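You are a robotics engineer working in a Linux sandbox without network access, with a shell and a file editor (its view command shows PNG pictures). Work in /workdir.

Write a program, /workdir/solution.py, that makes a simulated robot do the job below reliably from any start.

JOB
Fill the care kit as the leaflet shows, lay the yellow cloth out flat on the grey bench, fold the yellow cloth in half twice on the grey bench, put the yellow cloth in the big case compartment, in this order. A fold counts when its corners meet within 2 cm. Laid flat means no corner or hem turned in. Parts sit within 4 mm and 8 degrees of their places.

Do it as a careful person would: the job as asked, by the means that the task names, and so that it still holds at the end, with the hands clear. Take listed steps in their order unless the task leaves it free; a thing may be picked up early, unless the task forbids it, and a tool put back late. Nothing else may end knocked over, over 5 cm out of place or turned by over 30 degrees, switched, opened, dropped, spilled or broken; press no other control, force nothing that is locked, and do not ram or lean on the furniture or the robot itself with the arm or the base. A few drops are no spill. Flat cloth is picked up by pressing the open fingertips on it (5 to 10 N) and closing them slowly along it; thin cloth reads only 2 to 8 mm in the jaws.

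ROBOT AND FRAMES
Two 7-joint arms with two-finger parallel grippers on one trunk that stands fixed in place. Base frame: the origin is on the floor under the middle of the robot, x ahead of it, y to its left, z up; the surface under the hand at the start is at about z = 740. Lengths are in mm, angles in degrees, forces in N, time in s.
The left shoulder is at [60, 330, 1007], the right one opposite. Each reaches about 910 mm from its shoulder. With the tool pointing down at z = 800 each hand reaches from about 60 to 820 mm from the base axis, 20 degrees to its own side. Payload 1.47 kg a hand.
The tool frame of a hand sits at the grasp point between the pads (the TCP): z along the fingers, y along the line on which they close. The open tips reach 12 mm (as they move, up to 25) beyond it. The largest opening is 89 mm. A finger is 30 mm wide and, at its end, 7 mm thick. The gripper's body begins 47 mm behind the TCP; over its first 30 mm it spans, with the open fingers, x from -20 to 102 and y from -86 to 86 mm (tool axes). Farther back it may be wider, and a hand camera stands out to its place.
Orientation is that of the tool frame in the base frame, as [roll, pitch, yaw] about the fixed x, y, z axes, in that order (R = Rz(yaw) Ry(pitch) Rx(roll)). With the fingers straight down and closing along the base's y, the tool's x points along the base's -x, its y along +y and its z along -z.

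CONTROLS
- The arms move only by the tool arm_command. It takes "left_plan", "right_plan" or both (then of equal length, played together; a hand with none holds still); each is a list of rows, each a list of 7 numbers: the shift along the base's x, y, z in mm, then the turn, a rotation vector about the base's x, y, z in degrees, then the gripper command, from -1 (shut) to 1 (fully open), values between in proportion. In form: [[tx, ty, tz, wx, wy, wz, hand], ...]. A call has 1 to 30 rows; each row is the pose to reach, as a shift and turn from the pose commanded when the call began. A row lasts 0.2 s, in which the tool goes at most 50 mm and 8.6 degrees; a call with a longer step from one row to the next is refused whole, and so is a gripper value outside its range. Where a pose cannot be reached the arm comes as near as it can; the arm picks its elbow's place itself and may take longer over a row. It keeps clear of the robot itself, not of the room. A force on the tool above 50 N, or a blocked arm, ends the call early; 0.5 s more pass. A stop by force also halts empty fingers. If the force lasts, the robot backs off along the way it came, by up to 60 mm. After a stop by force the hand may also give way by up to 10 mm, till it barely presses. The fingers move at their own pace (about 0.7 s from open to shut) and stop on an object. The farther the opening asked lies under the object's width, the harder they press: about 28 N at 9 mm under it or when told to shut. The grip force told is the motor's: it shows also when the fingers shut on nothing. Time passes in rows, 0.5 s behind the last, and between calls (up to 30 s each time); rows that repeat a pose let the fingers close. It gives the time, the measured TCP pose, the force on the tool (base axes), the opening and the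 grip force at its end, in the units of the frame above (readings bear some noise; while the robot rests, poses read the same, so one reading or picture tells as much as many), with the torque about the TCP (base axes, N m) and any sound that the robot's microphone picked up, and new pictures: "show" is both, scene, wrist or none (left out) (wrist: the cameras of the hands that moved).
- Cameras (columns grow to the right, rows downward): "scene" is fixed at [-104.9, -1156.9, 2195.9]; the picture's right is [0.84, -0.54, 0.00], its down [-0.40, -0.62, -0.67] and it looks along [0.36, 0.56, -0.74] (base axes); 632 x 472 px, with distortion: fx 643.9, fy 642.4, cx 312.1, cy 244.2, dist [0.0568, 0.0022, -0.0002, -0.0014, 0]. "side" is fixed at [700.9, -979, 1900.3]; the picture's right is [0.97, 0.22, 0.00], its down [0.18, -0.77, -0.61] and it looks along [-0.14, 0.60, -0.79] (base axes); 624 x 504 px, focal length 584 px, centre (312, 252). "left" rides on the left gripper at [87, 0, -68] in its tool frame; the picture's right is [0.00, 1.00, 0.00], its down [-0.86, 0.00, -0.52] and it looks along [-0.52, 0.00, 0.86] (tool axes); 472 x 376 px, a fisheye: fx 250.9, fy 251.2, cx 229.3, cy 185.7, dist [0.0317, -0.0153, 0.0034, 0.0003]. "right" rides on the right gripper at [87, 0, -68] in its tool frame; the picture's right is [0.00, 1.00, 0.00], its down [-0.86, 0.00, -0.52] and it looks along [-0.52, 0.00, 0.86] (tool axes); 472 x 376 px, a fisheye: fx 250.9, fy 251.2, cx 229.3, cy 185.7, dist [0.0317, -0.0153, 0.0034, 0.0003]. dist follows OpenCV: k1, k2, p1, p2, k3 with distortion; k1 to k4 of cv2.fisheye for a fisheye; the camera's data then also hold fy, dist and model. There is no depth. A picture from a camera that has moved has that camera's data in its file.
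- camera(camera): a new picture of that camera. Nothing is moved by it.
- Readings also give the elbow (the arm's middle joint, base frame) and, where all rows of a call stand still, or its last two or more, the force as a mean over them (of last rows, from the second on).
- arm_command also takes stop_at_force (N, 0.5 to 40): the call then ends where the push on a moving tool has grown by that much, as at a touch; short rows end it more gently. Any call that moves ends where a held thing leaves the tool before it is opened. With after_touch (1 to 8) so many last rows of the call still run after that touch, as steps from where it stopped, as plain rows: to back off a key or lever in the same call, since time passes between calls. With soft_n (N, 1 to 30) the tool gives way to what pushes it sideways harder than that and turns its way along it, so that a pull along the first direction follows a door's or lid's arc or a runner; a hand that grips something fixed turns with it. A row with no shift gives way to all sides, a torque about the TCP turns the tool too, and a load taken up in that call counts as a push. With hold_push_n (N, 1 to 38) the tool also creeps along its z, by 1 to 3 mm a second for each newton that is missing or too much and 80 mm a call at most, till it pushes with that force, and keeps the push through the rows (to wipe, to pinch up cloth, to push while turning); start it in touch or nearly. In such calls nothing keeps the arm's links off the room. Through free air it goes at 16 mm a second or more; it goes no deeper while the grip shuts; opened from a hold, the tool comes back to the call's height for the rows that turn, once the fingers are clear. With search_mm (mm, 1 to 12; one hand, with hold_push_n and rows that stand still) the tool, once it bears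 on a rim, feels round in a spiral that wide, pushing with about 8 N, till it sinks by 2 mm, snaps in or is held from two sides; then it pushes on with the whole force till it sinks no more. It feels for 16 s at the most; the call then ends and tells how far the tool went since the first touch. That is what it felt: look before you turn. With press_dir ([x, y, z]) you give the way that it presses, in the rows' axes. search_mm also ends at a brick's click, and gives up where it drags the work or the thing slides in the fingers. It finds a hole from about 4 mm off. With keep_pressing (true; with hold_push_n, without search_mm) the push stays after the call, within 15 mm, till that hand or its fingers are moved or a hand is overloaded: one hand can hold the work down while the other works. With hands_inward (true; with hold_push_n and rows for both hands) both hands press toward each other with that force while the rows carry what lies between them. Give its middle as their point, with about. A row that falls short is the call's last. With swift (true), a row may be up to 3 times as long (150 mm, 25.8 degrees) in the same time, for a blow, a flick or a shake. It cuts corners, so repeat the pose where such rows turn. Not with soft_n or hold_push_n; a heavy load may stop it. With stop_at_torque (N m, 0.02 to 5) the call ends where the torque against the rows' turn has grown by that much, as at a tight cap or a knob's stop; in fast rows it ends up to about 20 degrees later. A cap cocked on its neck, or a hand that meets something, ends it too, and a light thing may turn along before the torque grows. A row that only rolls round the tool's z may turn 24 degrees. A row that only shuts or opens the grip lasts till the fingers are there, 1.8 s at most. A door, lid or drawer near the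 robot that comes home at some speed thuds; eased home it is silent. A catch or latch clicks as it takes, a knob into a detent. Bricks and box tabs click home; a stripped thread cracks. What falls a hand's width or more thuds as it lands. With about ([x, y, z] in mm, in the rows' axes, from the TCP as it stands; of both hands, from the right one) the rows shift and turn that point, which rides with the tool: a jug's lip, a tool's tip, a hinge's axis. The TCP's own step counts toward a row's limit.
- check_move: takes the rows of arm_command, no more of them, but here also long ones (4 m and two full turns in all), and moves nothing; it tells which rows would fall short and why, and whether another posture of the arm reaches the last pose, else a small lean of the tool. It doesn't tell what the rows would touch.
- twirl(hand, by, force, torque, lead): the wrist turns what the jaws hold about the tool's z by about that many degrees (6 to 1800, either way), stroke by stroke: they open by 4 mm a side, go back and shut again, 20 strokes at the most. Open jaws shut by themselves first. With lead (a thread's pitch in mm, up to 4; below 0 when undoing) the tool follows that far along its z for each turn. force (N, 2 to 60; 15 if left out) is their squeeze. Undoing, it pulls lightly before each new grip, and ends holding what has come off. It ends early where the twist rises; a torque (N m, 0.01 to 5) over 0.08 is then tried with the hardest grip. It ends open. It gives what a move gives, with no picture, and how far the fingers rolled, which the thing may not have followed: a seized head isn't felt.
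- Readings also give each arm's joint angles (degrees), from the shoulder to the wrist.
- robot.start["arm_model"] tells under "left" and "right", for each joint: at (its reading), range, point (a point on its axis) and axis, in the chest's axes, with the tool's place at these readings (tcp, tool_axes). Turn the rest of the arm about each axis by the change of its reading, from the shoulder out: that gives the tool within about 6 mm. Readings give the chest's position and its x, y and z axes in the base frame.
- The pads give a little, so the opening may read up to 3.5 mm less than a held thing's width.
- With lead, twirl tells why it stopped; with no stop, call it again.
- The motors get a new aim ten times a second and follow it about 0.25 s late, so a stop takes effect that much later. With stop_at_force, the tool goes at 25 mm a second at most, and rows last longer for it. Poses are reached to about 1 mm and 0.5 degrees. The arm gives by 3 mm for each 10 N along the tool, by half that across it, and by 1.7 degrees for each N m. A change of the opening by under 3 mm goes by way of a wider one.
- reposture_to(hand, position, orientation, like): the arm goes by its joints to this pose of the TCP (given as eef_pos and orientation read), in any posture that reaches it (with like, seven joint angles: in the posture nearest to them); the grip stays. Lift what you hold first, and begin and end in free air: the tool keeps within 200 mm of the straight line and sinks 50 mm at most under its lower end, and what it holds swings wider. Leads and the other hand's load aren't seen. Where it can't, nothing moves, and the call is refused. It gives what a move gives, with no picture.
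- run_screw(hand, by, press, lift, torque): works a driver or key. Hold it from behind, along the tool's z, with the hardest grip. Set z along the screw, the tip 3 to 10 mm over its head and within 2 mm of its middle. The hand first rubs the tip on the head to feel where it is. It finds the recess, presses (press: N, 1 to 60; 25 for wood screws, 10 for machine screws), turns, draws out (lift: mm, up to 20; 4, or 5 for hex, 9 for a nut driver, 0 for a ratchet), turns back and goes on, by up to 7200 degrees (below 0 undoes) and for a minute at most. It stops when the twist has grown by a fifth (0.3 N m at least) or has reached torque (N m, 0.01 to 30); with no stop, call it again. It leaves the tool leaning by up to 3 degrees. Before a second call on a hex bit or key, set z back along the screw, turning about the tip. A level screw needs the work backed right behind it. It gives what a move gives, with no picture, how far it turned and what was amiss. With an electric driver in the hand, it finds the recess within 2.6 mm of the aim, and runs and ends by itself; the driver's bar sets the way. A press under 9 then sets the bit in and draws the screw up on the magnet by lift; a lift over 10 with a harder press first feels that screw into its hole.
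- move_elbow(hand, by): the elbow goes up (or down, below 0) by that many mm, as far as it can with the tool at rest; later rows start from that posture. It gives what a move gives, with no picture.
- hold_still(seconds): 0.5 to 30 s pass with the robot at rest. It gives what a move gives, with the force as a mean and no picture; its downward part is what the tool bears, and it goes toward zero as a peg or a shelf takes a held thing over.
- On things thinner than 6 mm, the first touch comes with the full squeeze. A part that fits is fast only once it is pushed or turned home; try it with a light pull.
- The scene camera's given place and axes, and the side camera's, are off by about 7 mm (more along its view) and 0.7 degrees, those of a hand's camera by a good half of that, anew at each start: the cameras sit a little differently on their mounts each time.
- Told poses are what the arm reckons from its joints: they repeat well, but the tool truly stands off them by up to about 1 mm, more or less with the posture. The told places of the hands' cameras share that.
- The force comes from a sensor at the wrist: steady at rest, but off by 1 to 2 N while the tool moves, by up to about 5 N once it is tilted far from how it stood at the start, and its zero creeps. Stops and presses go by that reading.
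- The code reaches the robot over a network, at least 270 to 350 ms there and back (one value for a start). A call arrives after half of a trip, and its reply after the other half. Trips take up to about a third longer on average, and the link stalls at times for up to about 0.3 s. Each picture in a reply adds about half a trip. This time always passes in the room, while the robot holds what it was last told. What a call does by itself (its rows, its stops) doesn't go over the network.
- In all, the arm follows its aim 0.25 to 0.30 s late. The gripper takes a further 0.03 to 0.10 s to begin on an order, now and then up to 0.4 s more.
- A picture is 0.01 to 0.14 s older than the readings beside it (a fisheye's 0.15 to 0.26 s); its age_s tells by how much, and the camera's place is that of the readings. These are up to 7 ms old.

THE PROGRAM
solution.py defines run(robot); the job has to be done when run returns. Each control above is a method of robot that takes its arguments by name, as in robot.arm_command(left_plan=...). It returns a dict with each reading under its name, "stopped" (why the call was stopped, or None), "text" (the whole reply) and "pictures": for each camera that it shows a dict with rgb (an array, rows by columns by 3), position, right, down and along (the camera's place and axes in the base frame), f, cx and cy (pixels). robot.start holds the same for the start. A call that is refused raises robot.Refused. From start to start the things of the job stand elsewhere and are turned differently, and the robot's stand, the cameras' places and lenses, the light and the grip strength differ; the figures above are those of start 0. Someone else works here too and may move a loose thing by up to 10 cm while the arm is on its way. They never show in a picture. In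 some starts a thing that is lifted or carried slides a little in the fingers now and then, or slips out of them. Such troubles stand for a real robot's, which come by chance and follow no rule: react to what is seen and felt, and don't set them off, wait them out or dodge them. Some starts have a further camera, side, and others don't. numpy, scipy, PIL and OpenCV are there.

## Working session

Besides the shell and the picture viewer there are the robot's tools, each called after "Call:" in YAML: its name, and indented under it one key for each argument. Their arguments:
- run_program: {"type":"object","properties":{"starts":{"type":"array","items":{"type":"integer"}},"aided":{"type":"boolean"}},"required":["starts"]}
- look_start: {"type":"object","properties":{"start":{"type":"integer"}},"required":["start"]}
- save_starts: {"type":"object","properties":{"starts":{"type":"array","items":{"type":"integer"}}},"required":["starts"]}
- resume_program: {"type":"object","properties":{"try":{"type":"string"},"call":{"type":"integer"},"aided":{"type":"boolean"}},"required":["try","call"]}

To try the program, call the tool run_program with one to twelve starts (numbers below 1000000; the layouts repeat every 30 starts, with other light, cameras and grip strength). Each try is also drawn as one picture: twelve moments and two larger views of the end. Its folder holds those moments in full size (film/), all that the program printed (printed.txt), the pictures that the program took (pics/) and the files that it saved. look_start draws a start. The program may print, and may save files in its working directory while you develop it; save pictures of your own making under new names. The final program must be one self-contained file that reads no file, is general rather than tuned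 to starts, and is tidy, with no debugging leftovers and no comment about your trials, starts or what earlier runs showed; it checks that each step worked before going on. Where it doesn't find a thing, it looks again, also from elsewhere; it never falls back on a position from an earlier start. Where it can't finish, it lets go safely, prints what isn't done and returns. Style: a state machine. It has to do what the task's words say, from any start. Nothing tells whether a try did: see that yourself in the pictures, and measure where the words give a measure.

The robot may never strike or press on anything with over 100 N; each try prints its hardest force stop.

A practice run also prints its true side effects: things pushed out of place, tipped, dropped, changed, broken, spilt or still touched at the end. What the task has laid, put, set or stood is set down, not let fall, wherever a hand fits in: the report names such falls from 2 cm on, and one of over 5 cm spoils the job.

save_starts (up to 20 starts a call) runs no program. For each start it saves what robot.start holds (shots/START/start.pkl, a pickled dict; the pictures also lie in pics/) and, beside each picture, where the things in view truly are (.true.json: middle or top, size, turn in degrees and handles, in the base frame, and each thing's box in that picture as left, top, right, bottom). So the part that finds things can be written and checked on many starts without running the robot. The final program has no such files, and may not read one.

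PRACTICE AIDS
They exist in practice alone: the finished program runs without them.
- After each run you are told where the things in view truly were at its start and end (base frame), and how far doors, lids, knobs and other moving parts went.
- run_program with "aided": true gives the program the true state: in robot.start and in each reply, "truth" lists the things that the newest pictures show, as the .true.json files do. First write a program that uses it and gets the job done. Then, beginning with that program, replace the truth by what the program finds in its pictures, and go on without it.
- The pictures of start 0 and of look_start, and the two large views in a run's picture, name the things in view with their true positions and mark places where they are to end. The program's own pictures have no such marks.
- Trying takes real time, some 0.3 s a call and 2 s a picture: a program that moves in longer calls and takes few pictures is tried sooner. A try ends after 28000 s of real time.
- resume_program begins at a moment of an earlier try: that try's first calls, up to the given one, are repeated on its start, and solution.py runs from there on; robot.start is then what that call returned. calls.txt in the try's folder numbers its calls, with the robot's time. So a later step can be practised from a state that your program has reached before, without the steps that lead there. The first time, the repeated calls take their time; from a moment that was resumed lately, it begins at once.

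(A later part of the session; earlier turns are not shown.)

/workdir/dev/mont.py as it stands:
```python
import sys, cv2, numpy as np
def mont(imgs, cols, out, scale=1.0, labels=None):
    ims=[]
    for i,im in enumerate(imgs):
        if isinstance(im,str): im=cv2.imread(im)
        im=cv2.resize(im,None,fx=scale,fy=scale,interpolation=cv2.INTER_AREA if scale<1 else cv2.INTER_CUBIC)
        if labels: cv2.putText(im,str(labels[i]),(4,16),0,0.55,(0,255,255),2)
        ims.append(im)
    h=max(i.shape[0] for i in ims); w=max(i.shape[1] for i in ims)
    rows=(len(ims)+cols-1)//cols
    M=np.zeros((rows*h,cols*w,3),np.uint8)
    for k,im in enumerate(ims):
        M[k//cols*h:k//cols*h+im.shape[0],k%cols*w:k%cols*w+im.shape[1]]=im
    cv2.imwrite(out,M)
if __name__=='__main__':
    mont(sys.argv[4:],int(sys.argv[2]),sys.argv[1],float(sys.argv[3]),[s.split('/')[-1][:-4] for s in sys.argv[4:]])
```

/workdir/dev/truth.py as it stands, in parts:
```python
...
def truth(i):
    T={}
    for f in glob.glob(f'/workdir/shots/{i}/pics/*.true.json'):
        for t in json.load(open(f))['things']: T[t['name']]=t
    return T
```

View /workdir/v/b.png

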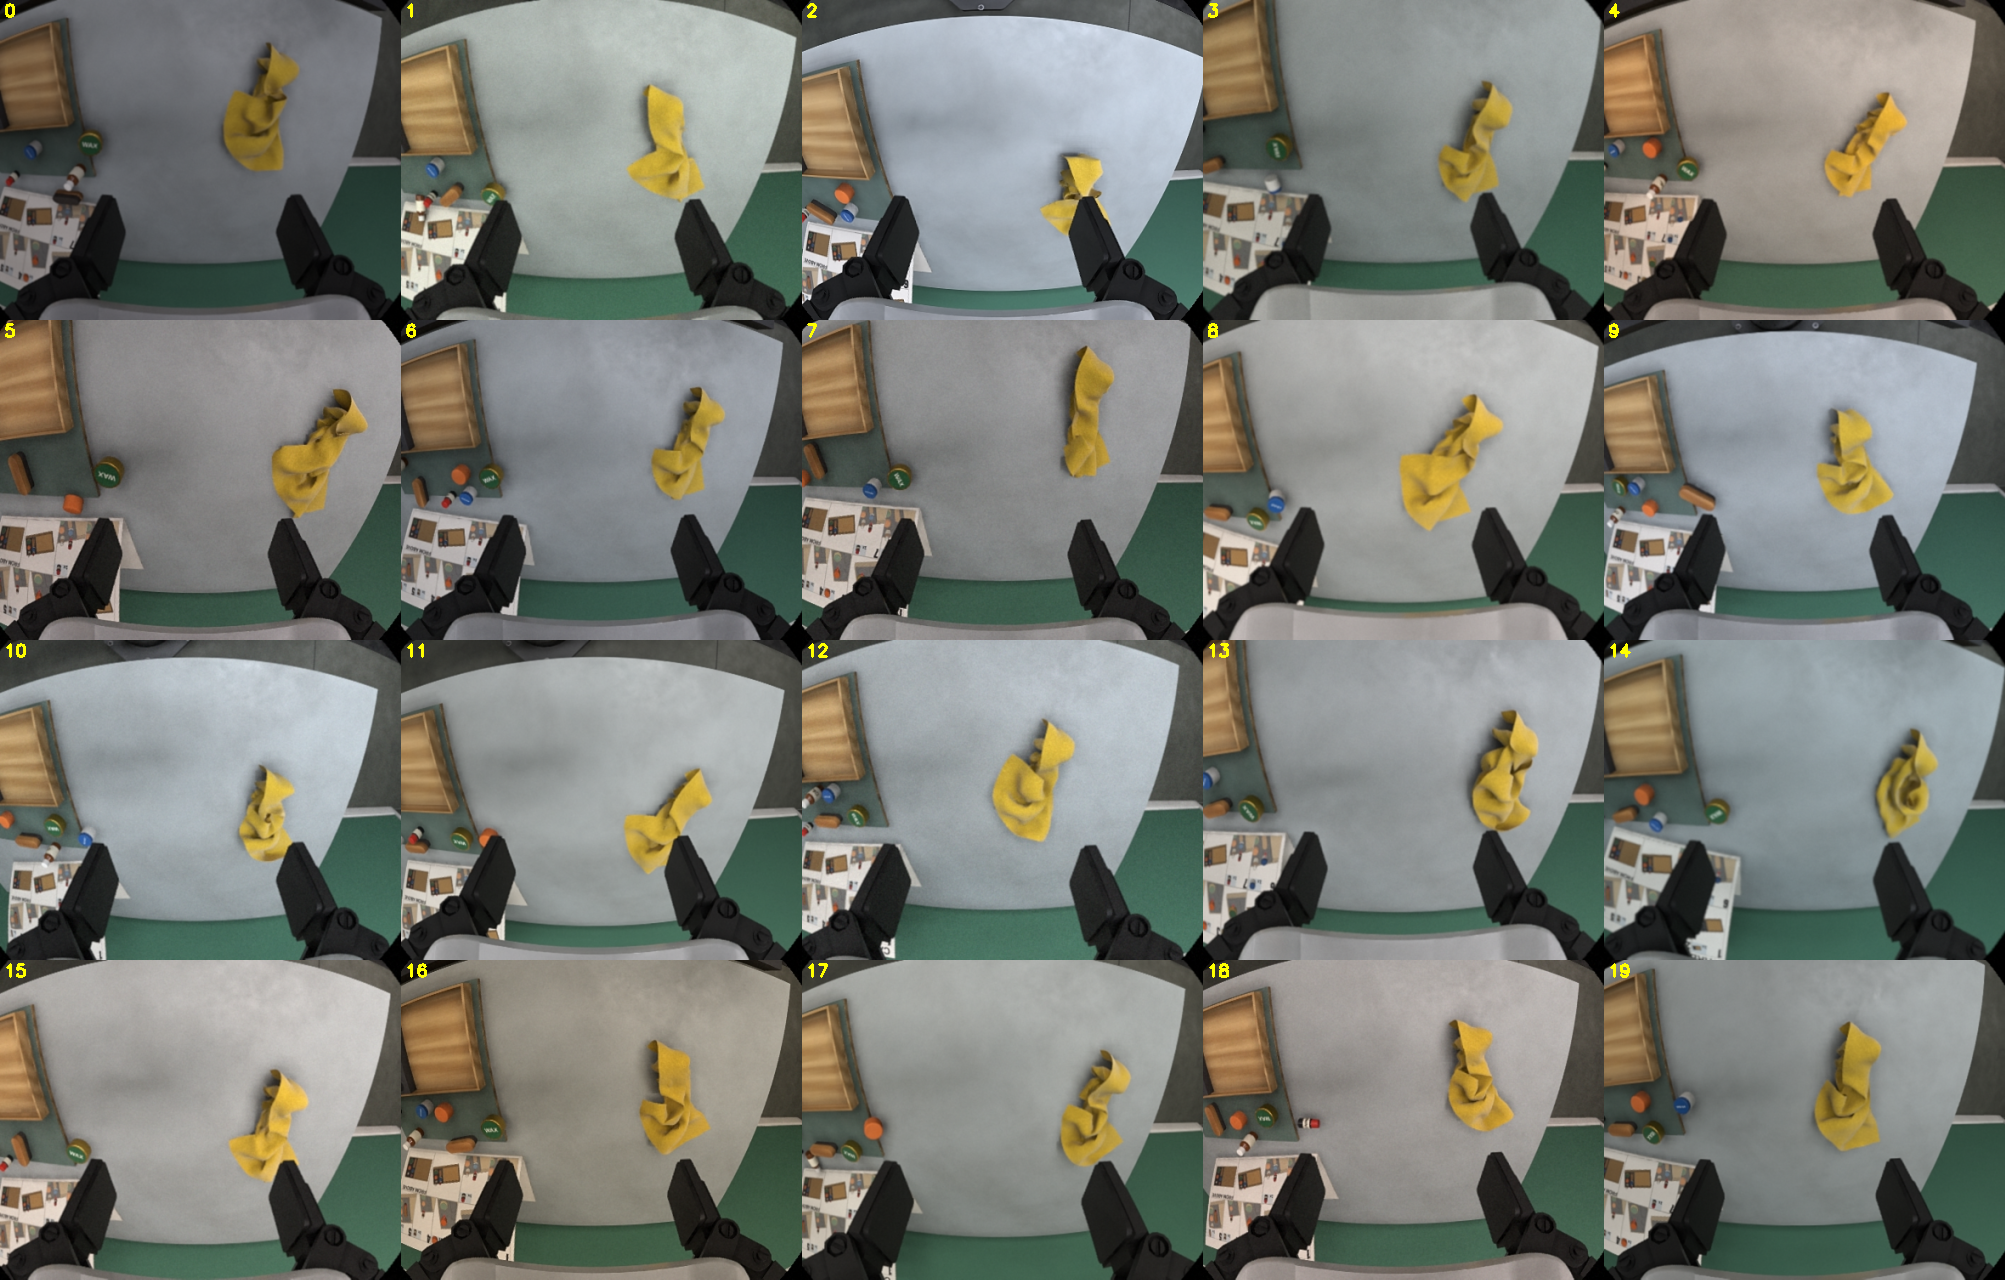

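```bash
cd /workdir; cat > dev/base.py <<'E'
import time
import numpy as np
import cv2
from scipy.spatial.transform import Rotation as Rot

DOWN = np.array([[-1., 0, 0], [0, 1, 0], [0, 0, -1]])
def rz(a): return Rot.from_euler('z', a, degrees=True).as_matrix()
def rv(axis, a): return Rot.from_rotvec(np.asarray(axis, float) / np.linalg.norm(axis) * a, degrees=True).as_matrix()
def down(yaw=0): return rz(yaw) @ DOWN

class B:
    def __init__(s, robot):
        s.r = robot; s.last = robot.start
        s.grip = {h: float(np.clip(robot.start[h + '_width'] / 44.4 - 1, -1, 1)) for h in ('left', 'right')}
        for h in s.grip:
            if robot.start[h + '_grip_force'] > 5: s.grip[h] = -1
        s.truth = {}
        s.note(robot.start)
    def note(s, rep):
        if 'left_eef_pos' in rep: s.last = rep
        tr = rep.get('truth')
        if tr:
            if isinstance(tr, dict): tr = tr['things']
            for t in tr: s.truth[t['name']] = t
        return rep
    def pos(s, h): return np.array(s.last[h + '_eef_pos'], float)
    def rot(s, h): return Rot.from_euler('xyz', s.last[h + '_orientation'], degrees=True).as_matrix()
    def rows(s, h, p, R, g, n):
        p0, R0 = s.pos(h), s.rot(h)
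        d = np.zeros(3) if p is None else np.asarray(p, float) - p0
        w = np.zeros(3) if R is None else Rot.from_matrix(R @ R0.T).as_rotvec(degrees=True)
        if g is not None: s.grip[h] = g
        return [list(d * k / n) + list(w * k / n) + [s.grip[h]] for k in range(1, n + 1)]
    def need(s, h, p, R, step):
        d = 0 if p is None else np.linalg.norm(np.asarray(p, float) - s.pos(h))
        w = 0 if R is None else np.degrees(Rot.from_matrix(R @ s.rot(h).T).magnitude())
        return max(1, int(np.ceil(max(d / step, w / 8))))
    def go(s, h, p=None, R=None, g=None, step=45, hold=0, **kw):
        n = min(30 - hold, s.need(h, p, R, step))
        rows = s.rows(h, p, R, g, n); rows += [rows[-1]] * hold
        t = time.time()
        rep = s.note(s.r.arm_command(**{h + '_plan': rows}, **kw))
        print(f"[{rep['clock']:.1f} real {time.time()-t:.1f}] {h} want {None if p is None else np.round(p,1)} at {rep[h+'_eef_pos']} {rep[h+'_orientation']} w {rep[h+'_width']} gf {rep[h+'_grip_force']} F {rep[h+'_force']} {rep['stopped']}")
        return rep
    def go2(s, pl, Rl, pr, Rr, gl=None, gr=None, step=45, hold=0, **kw):
        n = min(30 - hold, max(s.need('left', pl, Rl, step), s.need('right', pr, Rr, step)))
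        a = s.rows('left', pl, Rl, gl, n); b = s.rows('right', pr, Rr, gr, n)
        a += [a[-1]] * hold; b += [b[-1]] * hold
        t = time.time()
        rep = s.note(s.r.arm_command(left_plan=a, right_plan=b, **kw))
        print(f"[{rep['clock']:.1f} real {time.time()-t:.1f}]", *[f"{h} at {rep[h+'_eef_pos']} {rep[h+'_orientation']} w {rep[h+'_width']} F {rep[h+'_force']}" for h in ('left','right')], rep['stopped'])
        return rep
    def cam(s, c):
        t = time.time()
        rep = s.note(s.r.camera(camera=c)); print('cam', c, f'real {time.time()-t:.1f}')
        return rep['pictures'][c]
def gw(w): return float(np.clip(w / 44.4 - 1, -1, 1))
E
cat > dev/e1.py <<'E'
def run(robot):
    b = B(robot)
    print([m for m in dir(robot) if not m.startswith('_')])
    print(robot.start.get('truth'))
    cx, cy = b.truth['care kit case']['centre'][:2]
    b.go('right', [cx + 40, cy - 105, 930], down(0), show='wrist')
    b.go('right', [cx + 40, cy - 105, 860], down(0), show='wrist')
    b.go('right', [cx + 110, cy - 105, 900], rv([0,1,0], 31) @ down(0), show='wrist')
    r = b.go('right', [cx + 240, cy, 960], down(0), show='wrist')
    print(r['text']); print({k: v for k, v in r.items() if k not in ('pictures', 'text')})
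    b.go('right', [cx + 250, cy, 960], rv([0,1,0], -25) @ down(0), show='wrist')
    b.go('right', [cx + 280, cy, 900], down(0), show='wrist')
    b.go('right', [cx + 40, cy - 105, 900], down(0))
    c = b.truth['yellow cloth']['centre']
    b.go('left', [c[0] + 60, c[1], 950], down(0), show='wrist')
    b.go('left', [c[0] + 60, c[1], 860], down(0), show='wrist')
    b.go('left', [cx + 30, cy + 380, 790], down(0))
    for w in (89, 70, 50, 30, 15, 0):
        b.go('left', [cx + 30, cy + 380, 772], down(0), g=gw(w), hold=4)
        b.go('left', [cx + 30, cy + 380, 745], step=2, stop_at_force=3)
        r = robot.hold_still(seconds=0.5); b.note(r); print('   still', w, r['left_eef_pos'], r['left_force'], r['left_width'])
        if w in (89, 30, 0): b.cam('left')
        b.go('left', [cx + 30, cy + 380, 775])
    b.go('left', [cx + 30, cy + 380, 900], show='both')
E
cat dev/base.py dev/e1.py > solution.py
```

```text
(no output)
```

Call:
run_program:
  starts: [6]
  aided: true

```text
start 6: the program ran to its end; ended at 66 s after 38 calls; force stops 0; side effects: none; picture: runs/003_start6/film.png
truly, at the start (base frame, mm): wax tin middle [528.0, -167.0, 765.0], turned 108.0 degrees; round sponge middle [522.0, -251.0, 767.0], turned -178.0 degrees; oil bottle middle [486.0, -462.0, 790.0], turned 59.0 degrees; grease tub middle [581.0, -248.0, 770.0], turned 63.0 degrees; paint bottle middle [591.0, -313.0, 777.0], turned -32.0 degrees; saddle brush middle [577.0, -424.0, 768.0], turned -14.0 degrees; yellow cloth middle [458.0, 273.0, 758.0], its own corners [[339.0, 258.0, 741.0], [446.0, 262.0, 741.0], [582.0, 349.0, 741.0], [474.0, 198.0, 741.0]], 24% lying open; grey bench top [585.0, -150.0, 740.0], turned -90.0 degrees; big case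 compartment top [343.0, -287.0, 757.0], turned -90.0 degrees; care kit work board middle [415.0, -350.0, 746.0], turned -90.0 degrees; care kit case middle [343.0, -350.0, 767.0], turned -90.0 degrees
truly, at the end (base frame, mm): wax tin middle [528.0, -167.0, 765.0], turned 108.0 degrees; round sponge middle [522.0, -251.0, 767.0], turned -178.0 degrees; oil bottle middle [486.0, -462.0, 790.0], turned 59.0 degrees; grease tub middle [581.0, -248.0, 770.0], turned 63.0 degrees; paint bottle middle [591.0, -313.0, 777.0], turned -32.0 degrees; saddle brush middle [577.0, -424.0, 768.0], turned -14.0 degrees; yellow cloth middle [458.0, 273.0, 758.0], its own corners [[339.0, 258.0, 741.0], [446.0, 262.0, 741.0], [582.0, 349.0, 741.0], [474.0, 198.0, 741.0]], 24% lying open; grey bench top [585.0, -150.0, 740.0], turned -90.0 degrees; big case compartment top [343.0, -287.0, 757.0], turned -90.0 degrees; care kit case middle [343.0, -350.0, 767.0], turned -90.0 degrees; care kit work board middle [415.0, -350.0, 746.0], turned -90.0 degrees; care kit leaflet middle [774.0, -333.0, 873.0], turned -95.0 degrees
.8] left want [373.  30. 772.] at [373.1, 29.7, 772.2] [179.9, 0.1, -179.8] w 50.0 gf 0.2 F [0.0, 0.0, 0.4] None
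[40.7 real 2.4] left want [373.  30. 745.] at [373.2, 29.7, 763.3] [179.9, 0.1, -179.8] w 50.0 gf 0.1 F [0.2, -0.2, 0.4] stopped in row 7 (left hand): the force on the tool changed by as much as was asked; the commanded pose now lies on the row's line, as far along as the tool got
   still 50 [373.1, 29.9, 763.4] [0.0, -0.2, 0.4] 50.0
[43.3 real 2.0] left want [373.  30. 775.] at [373.0, 30.1, 774.9] [179.9, 0.1, -179.8] w 50.0 gf 0.1 F [0.2, -0.5, 0.2] None
[45.3 real 2.0] left want [373.  30. 772.] at [373.4, 30.1, 771.6] [179.9, 0.1, -179.8] w 30.1 gf 0.0 F [0.1, 0.0, 0.1] None
[47.2 real 2.2] left want [373.  30. 745.] at [373.2, 29.8, 765.4] [179.9, 0.1, -179.8] w 30.1 gf 0.2 F [0.1, -0.1, 0.3] stopped in row 5 (left hand): the force on the tool changed by as much as was asked; the commanded pose now lies on the row's line, as far along as the tool got
   still 30 [373.2, 29.8, 765.4] [0.0, -0.1, 0.2] 30.1
cam left real 1.6
[50.4 real 1.2] left want [373.  30. 775.] at [372.1, 30.5, 774.8] [179.9, 0.1, -179.8] w 30.1 gf 0.0 F [0.2, -0.4, 0.2] None
[52.4 real 2.0] left want [373.  30. 772.] at [373.2, 29.9, 772.5] [-179.7, -0.1, 179.7] w 14.7 gf 0.1 F [0.1, -0.4, 0.2] None
[54.4 real 2.9] left want [373.  30. 745.] at [373.4, 29.7, 765.8] [-179.7, -0.1, 179.7] w 14.7 gf 0.1 F [0.4, -0.3, 0.7] stopped in row 5 (left hand): the force on the tool changed by as much as was asked; the commanded pose now lies on the row's line, as far along as the tool got
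   still 15 [373.3, 29.7, 765.8] [0.2, -0.3, 0.6] 14.7
[57.0 real 1.4] left want [373.  30. 775.] at [372.9, 30.0, 774.8] [-179.7, -0.1, 179.8] w 14.7 gf 0.0 F [0.3, -0.2, 0.3] None
[58.9 real 2.4] left want [373.  30. 772.] at [373.1, 30.2, 772.4] [179.9, 0.1, 179.7] w 0.0 gf 22.9 F [0.1, -0.5, 0.2] None
[61.0 real 3.5] left want [373.  30. 745.] at [373.0, 30.1, 764.9] [179.9, 0.1, 179.7] w 0.0 gf 22.8 F [0.3, -0.4, 0.6] stopped in row 6 (left hand): the force on the tool changed by as much as was asked; the commanded pose now lies on the row's line, as far along as the tool got
   still 0 [372.9, 30.1, 764.9] [0.2, -0.1, 0.4] 0.0
cam left real 1.9
[64.1 real 1.6] left want [373.  30. 775.] at [373.0, 30.4, 774.7] [179.9, 0.1, 179.7] w 0.0 gf 23.0 F [0.2, 0.1, 0.1] None
[65.8 real 4.6] left want [373.  30. 900.] at [373.3, 30.1, 900.5] [179.9, 0.1, 179.7] w 0.0 gf 22.8 F [0.3, -0.1, 0.2] None
```

```bash
cd /workdir; ls runs/003_start6 runs/003_start6/*/; cut -c1-260 runs/003_start6/printed.txt | head -90
```

```text
runs/003_start6:
calls.txt
film
film.png
pics
printed.txt
solution.py

runs/003_start6/film/:
00_0s.png
01_6s.png
02_11s.png
03_26s.png
04_31s.png
05_36s.png
06_42s.png
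07_47s.png
08_52s.png
09_64s.png
10_66s.png
11_66s.png

runs/003_start6/pics/:
000_left.json
000_left.png
000_right.json
000_right.png
000_scene.json
000_scene.png
000_side.json
000_side.png
001_right.json
001_right.png
002_right.json
002_right.png
003_right.json
003_right.png
005_right.json
005_right.png
006_right.json
006_right.png
007_right.json
007_right.png
010_left.json
010_left.png
011_left.json
011_left.png
018_left.json
018_left.png
035_left.json
035_left.png
046_left.json
046_left.png
049_left.json
049_left.png
049_scene.json
049_scene.png
['Refused', 'start']
[{'name': 'wax tin', 'centre': [528.0, -167.0, 765.0], 'size': [55.0, 55.0, 26.0], 'yaw': 108.0, 'tilt': 0, 'foot_top_z': [752.0, 778.0]}, {'name': 'round sponge', 'centre': [522.0, -251.0, 767.0], 'size': [42.0, 42.0, 30.0], 'yaw': -178.0, 'tilt': 0, 'foot_to
[2.0 real 4.2] right want [ 383. -455.  930.] at [382.9, -454.7, 929.6] [179.9, 0.0, -179.9] w 88.9 gf 0.1 F [0.1, -0.4, -0.2] None
[3.5 real 3.5] right want [ 383. -455.  860.] at [382.6, -454.9, 861.0] [-180.0, -0.1, -180.0] w 88.9 gf 0.1 F [0.0, 0.2, 0.2] None
[5.5 real 3.7] right want [ 453. -455.  900.] at [453.5, -454.9, 899.6] [-179.7, -30.8, 179.7] w 88.9 gf 0.1 F [-0.6, 0.7, 0.3] None
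[7.5 real 4.3] right want [ 583. -350.  960.] at [582.9, -350.3, 959.5] [-179.7, -0.2, -179.9] w 88.9 gf 0.0 F [0.4, 0.1, -0.3] None
clock: 7.5
left_eef_pos: [385.1, 71.0, 1082.5]
left_orientation: [-180.0, 0.0, 179.9]
left_force: [0.0, 0.0, 0.2]
left_wrist_torque: [-0.01, 0.0, -0.01]
left_width: 88.9
left_grip_force: 0.1
left_joint angles: [33.7, -12.3, 4.3, 110.9, 0.9, 81.3, -142.4]
left_elbow: [47.9, 333.1, 1303.9]
right_eef_pos: [582.9, -350.3, 959.5]
right_orientation: [-179.7, -0.2, -179.9]
right_force: [0.4, 0.1, -0.3]
right_wrist_torque: [-0.03, 0.07, 0.01]
right_width: 88.9
right_grip_force: 0.0
right_joint angles: [111.9, -47.5, -90.6, 101.6, -48.3, 82.1, -150.0]
right_elbow: [189.0, -511.0, 1205.1]
right joints allow a turn about the tool's z of: [350.0, -30.0]
chest position: [-0.0, -0.0, 1007.0]
chest axes: [[1.0, 0.0, 0.0], [0.0, 1.0, 0.0001], [0.0, -0.0001, 1.0]]
{'stopped': None, 'clock': 7.5, 'left_eef_pos': [385.1, 71.0, 1082.5], 'left_orientation': [-180.0, 0.0, 179.9], 'left_force': [0.0, 0.0, 0.2], 'left_wrist_torque': [-0.01, 0.0, -0.01], 'left_width': 88.9, 'left_grip_force': 0.1, 'left_joint angles': [33.7, -1
[9.4 real 3.6] right want [ 593. -350.  960.] at [593.3, -350.2, 961.0] [179.8, 25.2, 179.9] w 88.9 gf 0.2 F [0.6, -0.5, -0.2] None
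[11.4 real 3.5] right want [ 623. -350.  900.] at [622.7, -349.1, 900.1] [179.9, 0.0, -179.9] w 88.9 gf 0.1 F [-0.1, 0.4, 0.0] None
[13.8 real 3.0] right want [ 383. -455.  900.] at [382.6, -454.9, 899.0] [179.8, 0.2, -179.9] w 88.9 gf 0.1 F [-0.1, 0.0, 0.0] None
[16.2 real 4.0] left want [518. 273. 950.] at [518.1, 273.5, 950.8] [-179.9, -0.1, 179.9] w 88.9 gf 0.0 F [0.6, -0.5, 0.5] None
[17.9 real 3.0] left want [518. 273. 860.] at [518.4, 273.1, 859.5] [-180.0, 0.0, 179.9] w 88.9 gf 0.0 F [0.3, 0.0, 0.3] None
[20.5 real 3.8] left want [373.  30. 790.] at [372.0, 28.9, 789.9] [179.8, 0.1, -179.8] w 88.9 gf 0.0 F [0.5, -0.3, 0.1] None
[22.5 real 1.9] left want [373.  30. 772.] at [373.5, 31.0, 772.2] [179.9, 0.1, -179.9] w 88.9 gf 0.0 F [0.1, -0.2, 0.4] None
[25.8 real 3.5] left want [373.  30. 745.] at [373.2, 29.6, 752.8] [180.0, 0.0, -179.9] w 88.9 gf 0.1 F [0.3, -0.2, 0.2] stopped in row 12 (left hand): the force on the tool changed by as much as was asked; the commanded pose now lies on the row's line, as far
   still 89 [373.1, 29.6, 752.8] [0.3, 0.0, 0.4] 88.9
cam left real 1.6
[29.2 real 1.8] left want [373.  30. 775.] at [372.5, 30.4, 774.8] [179.9, 0.1, -179.9] w 88.9 gf 0.0 F [0.2, 0.1, 0.1] None
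[31.2 real 1.9] left want [373.  30. 772.] at [373.1, 29.9, 771.7] [-179.7, -0.2, 179.7] w 70.0 gf 0.1 F [0.1, -0.1, 0.3] None
[33.8 real 3.9] left want [373.  30. 745.] at [373.4, 29.6, 759.4] [-179.8, -0.1, 179.8] w 70.0 gf 0.3 F [0.1, -0.3, 0.8] stopped in row 9 (left hand): the force on the tool changed by as much as was asked; the commanded pose now lies on the row's line, as far
   still 70 [373.4, 29.7, 759.4] [0.1, -0.1, 0.8] 70.0
[36.4 real 1.6] left want [373.  30. 775.] at [372.9, 30.2, 774.3] [-179.7, -0.1, 179.7] w 70.0 gf 0.0 F [0.3, 0.0, 0.3] None
[38.4 real 2.8] left want [373.  30. 772.] at [373.1, 29.7, 772.2] [179.9, 0.1, -179.8] w 50.0 gf 0.2 F [0.0, 0.0, 0.4] None
[40.7 real 2.4] left want [373.  30. 745.] at [373.2, 29.7, 763.3] [179.9, 0.1, -179.8] w 50.0 gf 0.1 F [0.2, -0.2, 0.4] stopped in row 7 (left hand): the force on the tool changed by as much as was asked; the commanded pose now lies on the row's line, as far 
   still 50 [373.1, 29.9, 763.4] [0.0, -0.2, 0.4] 50.0
[43.3 real 2.0] left want [373.  30. 775.] at [373.0, 30.1, 774.9] [179.9, 0.1, -179.8] w 50.0 gf 0.1 F [0.2, -0.5, 0.2] None
[45.3 real 2.0] left want [373.  30. 772.] at [373.4, 30.1, 771.6] [179.9, 0.1, -179.8] w 30.1 gf 0.0 F [0.1, 0.0, 0.1] None
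[47.2 real 2.2] left want [373.  30. 745.] at [373.2, 29.8, 765.4] [179.9, 0.1, -179.8] w 30.1 gf 0.2 F [0.1, -0.1, 0.3] stopped in row 5 (left hand): the force on the tool changed by as much as was asked; the commanded pose now lies on the row's line, as far 
   still 30 [373.2, 29.8, 765.4] [0.0, -0.1, 0.2] 30.1
cam left real 1.6
[50.4 real 1.2] left want [373.  30. 775.] at [372.1, 30.5, 774.8] [179.9, 0.1, -179.8] w 30.1 gf 0.0 F [0.2, -0.4, 0.2] None
[52.4 real 2.0] left want [373.  30. 772.] at [373.2, 29.9, 772.5] [-179.7, -0.1, 179.7] w 14.7 gf 0.1 F [0.1, -0.4, 0.2] None
[54.4 real 2.9] left want [373.  30. 745.] at [373.4, 29.7, 765.8] [-179.7, -0.1, 179.7] w 14.7 gf 0.1 F [0.4, -0.3, 0.7] stopped in row 5 (left hand): the force on the tool changed by as much as was asked; the commanded pose now lies on the row's line, as far
   still 15 [373.3, 29.7, 765.8] [0.2, -0.3, 0.6] 14.7
[57.0 real 1.4] left want [373.  30. 775.] at [372.9, 30.0, 774.8] [-179.7, -0.1, 179.8] w 14.7 gf 0.0 F [0.3, -0.2, 0.3] None
[58.9 real 2.4] left want [373.  30. 772.] at [373.1, 30.2, 772.4] [179.9, 0.1, 179.7] w 0.0 gf 22.9 F [0.1, -0.5, 0.2] None
[61.0 real 3.5] left want [373.  30. 745.] at [373.0, 30.1, 764.9] [179.9, 0.1, 179.7] w 0.0 gf 22.8 F [0.3, -0.4, 0.6] stopped in row 6 (left hand): the force on the tool changed by as much as was asked; the commanded pose now lies on the row's line, as far a
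   still 0 [372.9, 30.1, 764.9] [0.2, -0.1, 0.4] 0.0
cam left real 1.9
[64.1 real 1.6] left want [373.  30. 775.] at [373.0, 30.4, 774.7] [179.9, 0.1, 179.7] w 0.0 gf 23.0 F [0.2, 0.1, 0.1] None
[65.8 real 4.6] left want [373.  30. 900.] at [373.3, 30.1, 900.5] [179.9, 0.1, 179.7] w 0.0 gf 22.8 F [0.3, -0.1, 0.2] None
```

```bash
cd /workdir; python3 dev/mont.py v/a.png 3 1.4 runs/003_start6/pics/00[1-7]_right.png; python3 dev/mont.py v/b.png 3 1.4 runs/003_start6/pics/0[1-4]*_left.png
```

```text
(no output)
```

View /workdir/v/a.png

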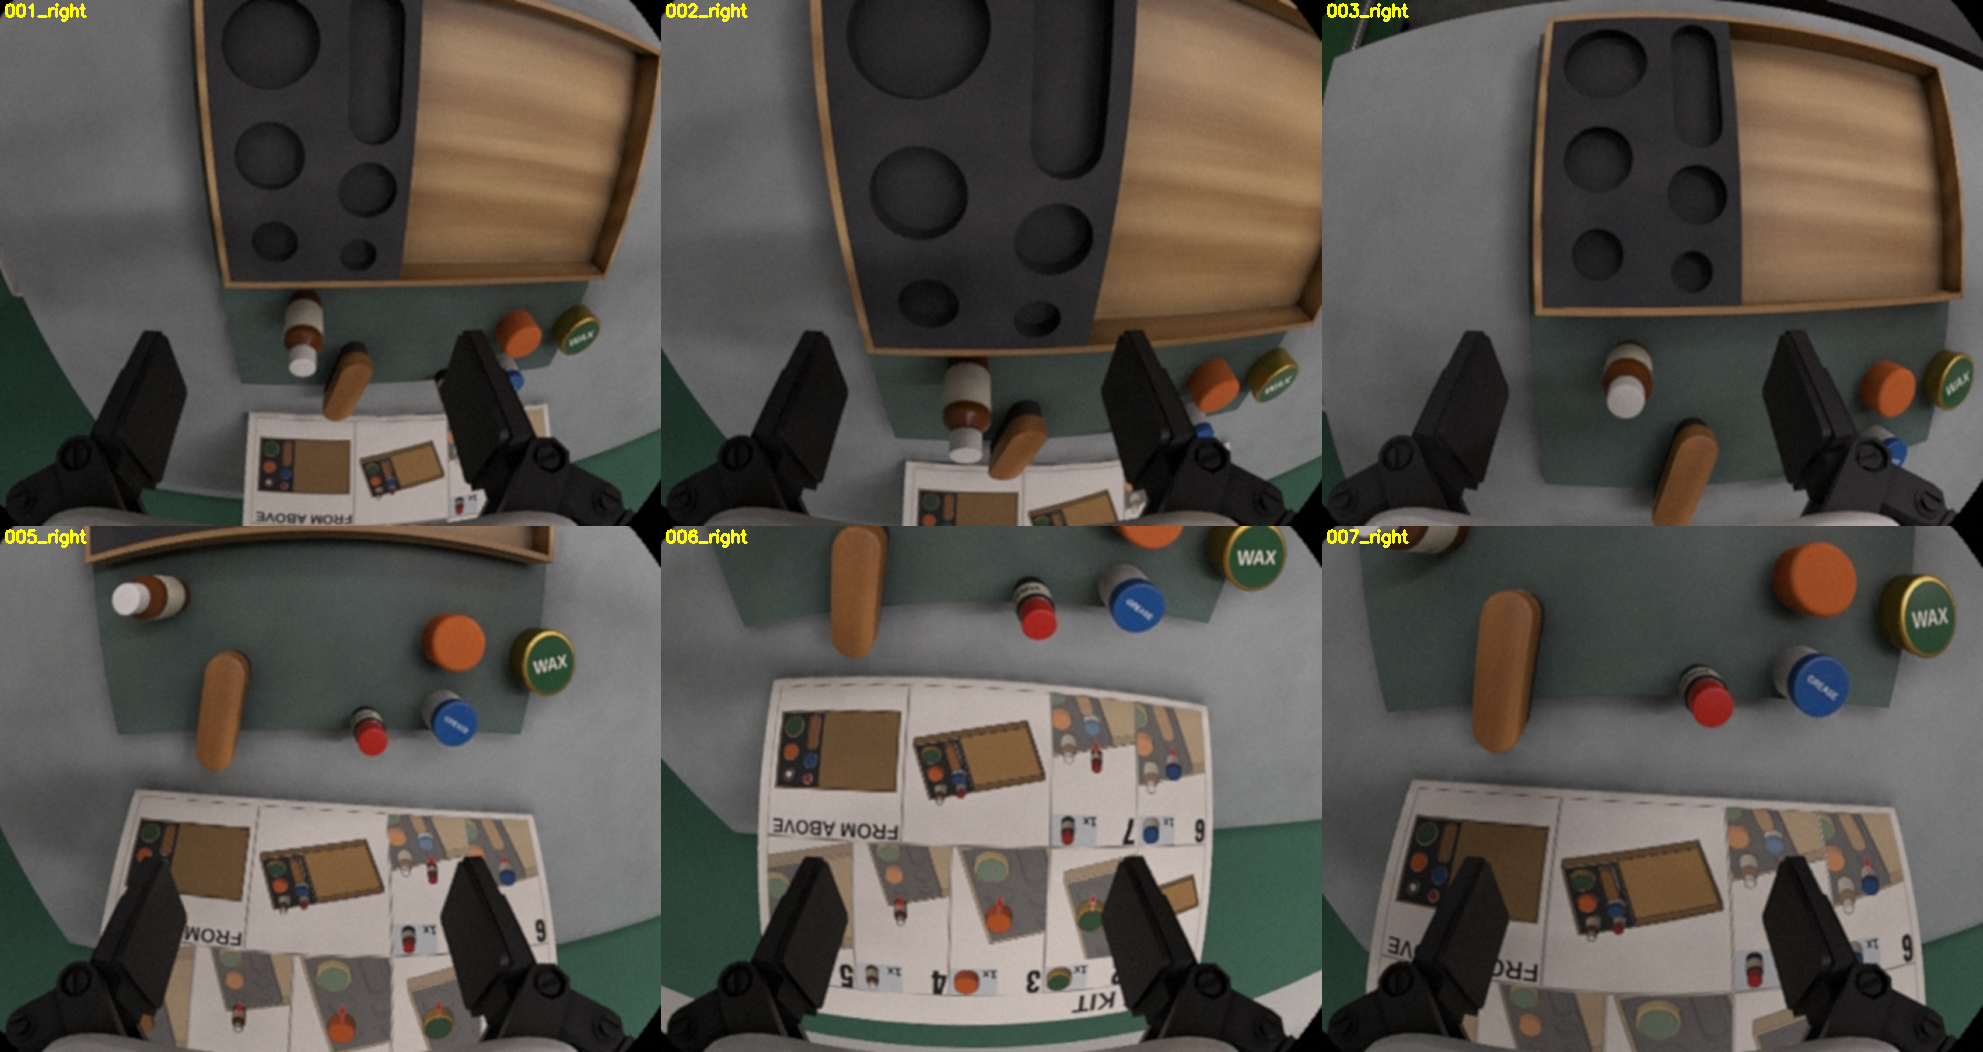

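View /workdir/v/b.png

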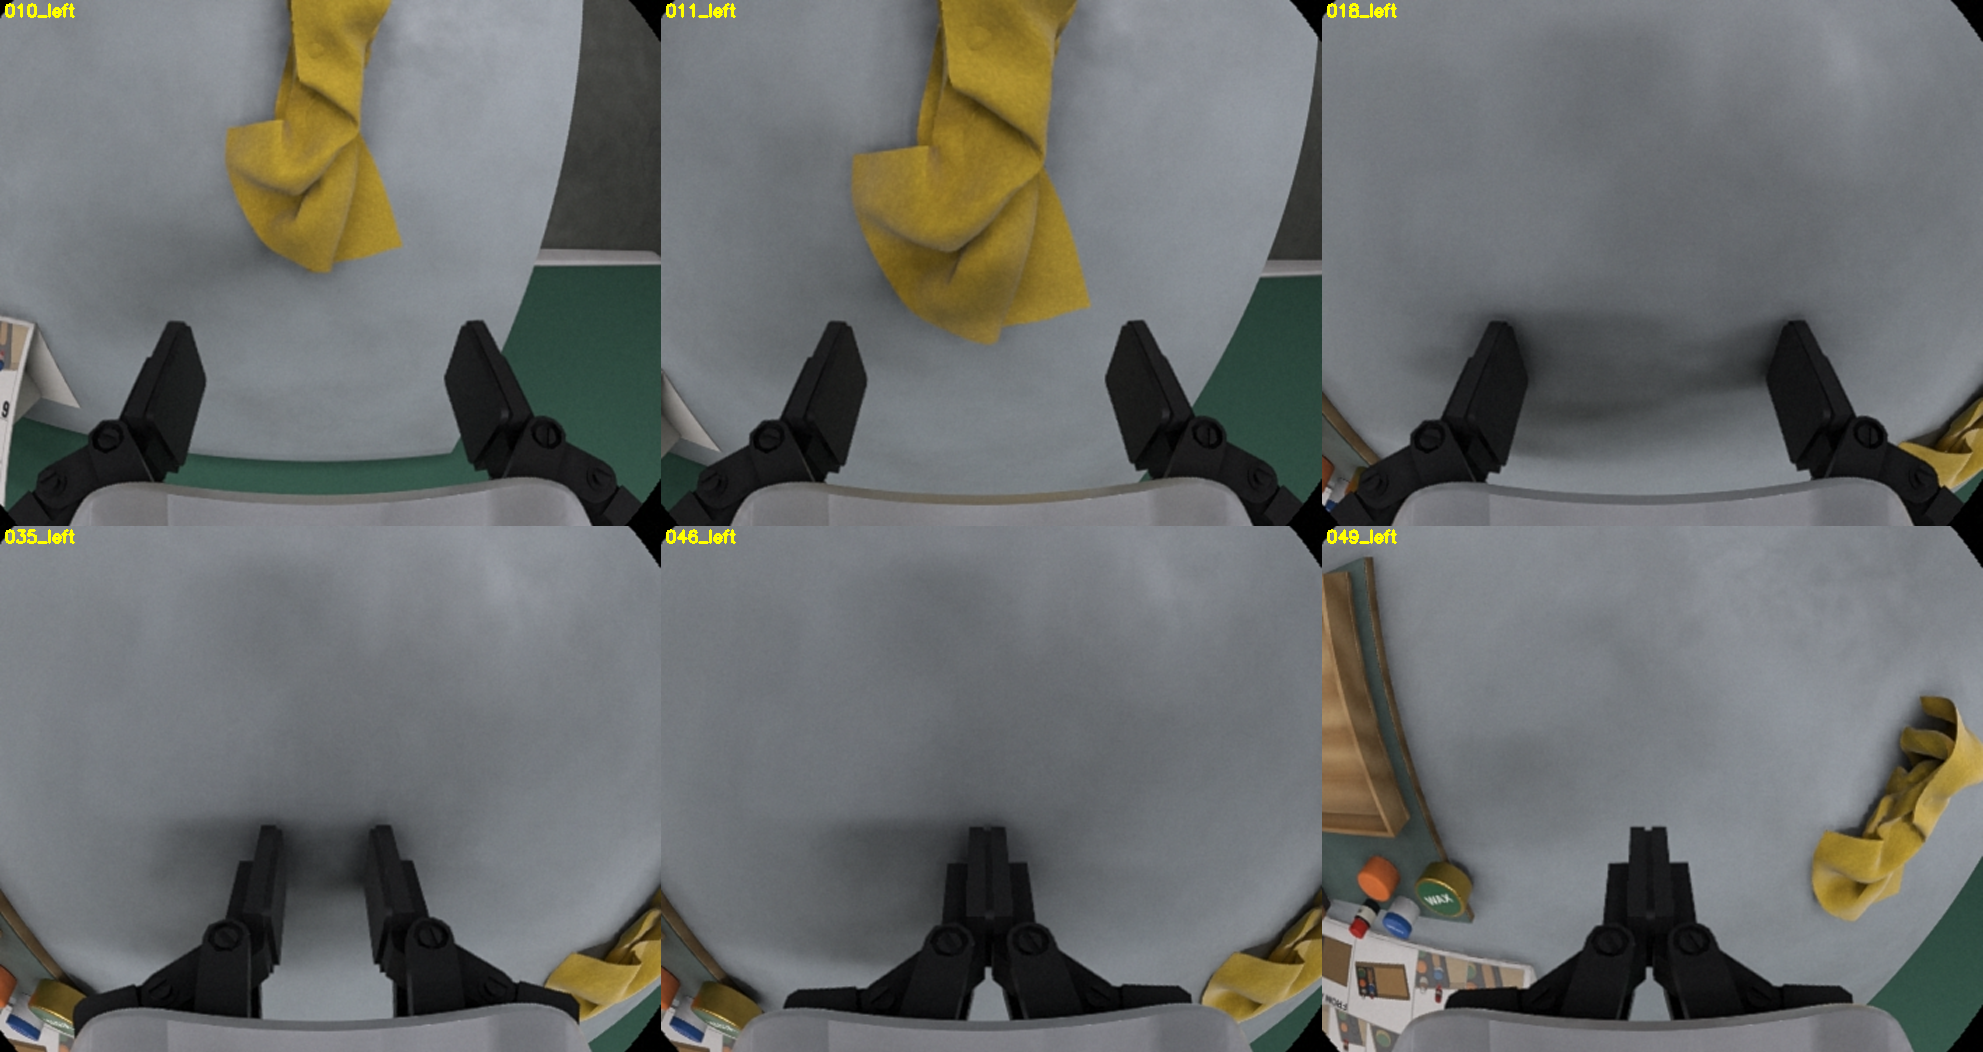

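```bash
cd /workdir; cat >> dev/base.py <<'E'
def tip(w): return float(np.interp(w, [0, 15, 30, 50, 70, 89], [25.3, 25.7, 25.4, 23.4, 19.4, 12.8]))
def cloth(b, cam='scene'):
    b.cam(cam); t = b.truth['yellow cloth']; print('   CLOTH', t['own_corners'], t['lies_open'], t['top_z'], {k: v for k, v in t.items() if k not in ('own_corners','name','corners','lies_open','top_z','box')})
    return np.array(t['own_corners'])
def pinch(b, h, xy, yaw, w=40, push=7, n=8, z0=740):
    b.go(h, [xy[0], xy[1], z0 + 80], down(yaw), g=gw(w))
    b.go(h, [xy[0], xy[1], z0 + tip(w) + 8], down(yaw), step=25)
    b.go(h, [xy[0], xy[1], z0 + tip(w) - 6], step=2, stop_at_force=4)
    rows = [[0]*6 + [gw(w)]] * 3 + [[0]*6 + [gw(w * (1 - k / n))] for k in range(1, n + 1)] + [[0]*6 + [-1]] * 2
    t = time.time()
    rep = b.note(b.r.arm_command(**{h + '_plan': rows}, hold_push_n=push, show='wrist')); b.grip[h] = -1
    print('pinch', rep['clock'], round(time.time() - t, 1), rep[h + '_eef_pos'], rep[h + '_width'], rep[h + '_force'], rep['stopped'])
E
cat > dev/e2.py <<'E'
def run(robot):
    b = B(robot)
    c = cloth(b, 'left')
    # corner 2 with the left hand
    pinch(b, 'left', c[2][:2] + [-18, -18], 45)
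    b.go('left', b.pos('left') + [0, 0, 40], step=20, show='wrist')
    b.go('left', [450, 250, 1000], down(0), step=35)
    cloth(b, 'side')
    b.go('left', [450, 200, 1230], down(0), step=35, hold=5)
    cloth(b, 'side'); b.cam('scene'); b.cam('left')
    b.go('right', [450, -150, 1000], rv([1,0,0], 50) @ down(90), show='wrist')
    print(b.last['text'])
    cloth(b, 'right')
E
cat dev/base.py dev/e2.py > solution.py
```

```text
(no output)
```

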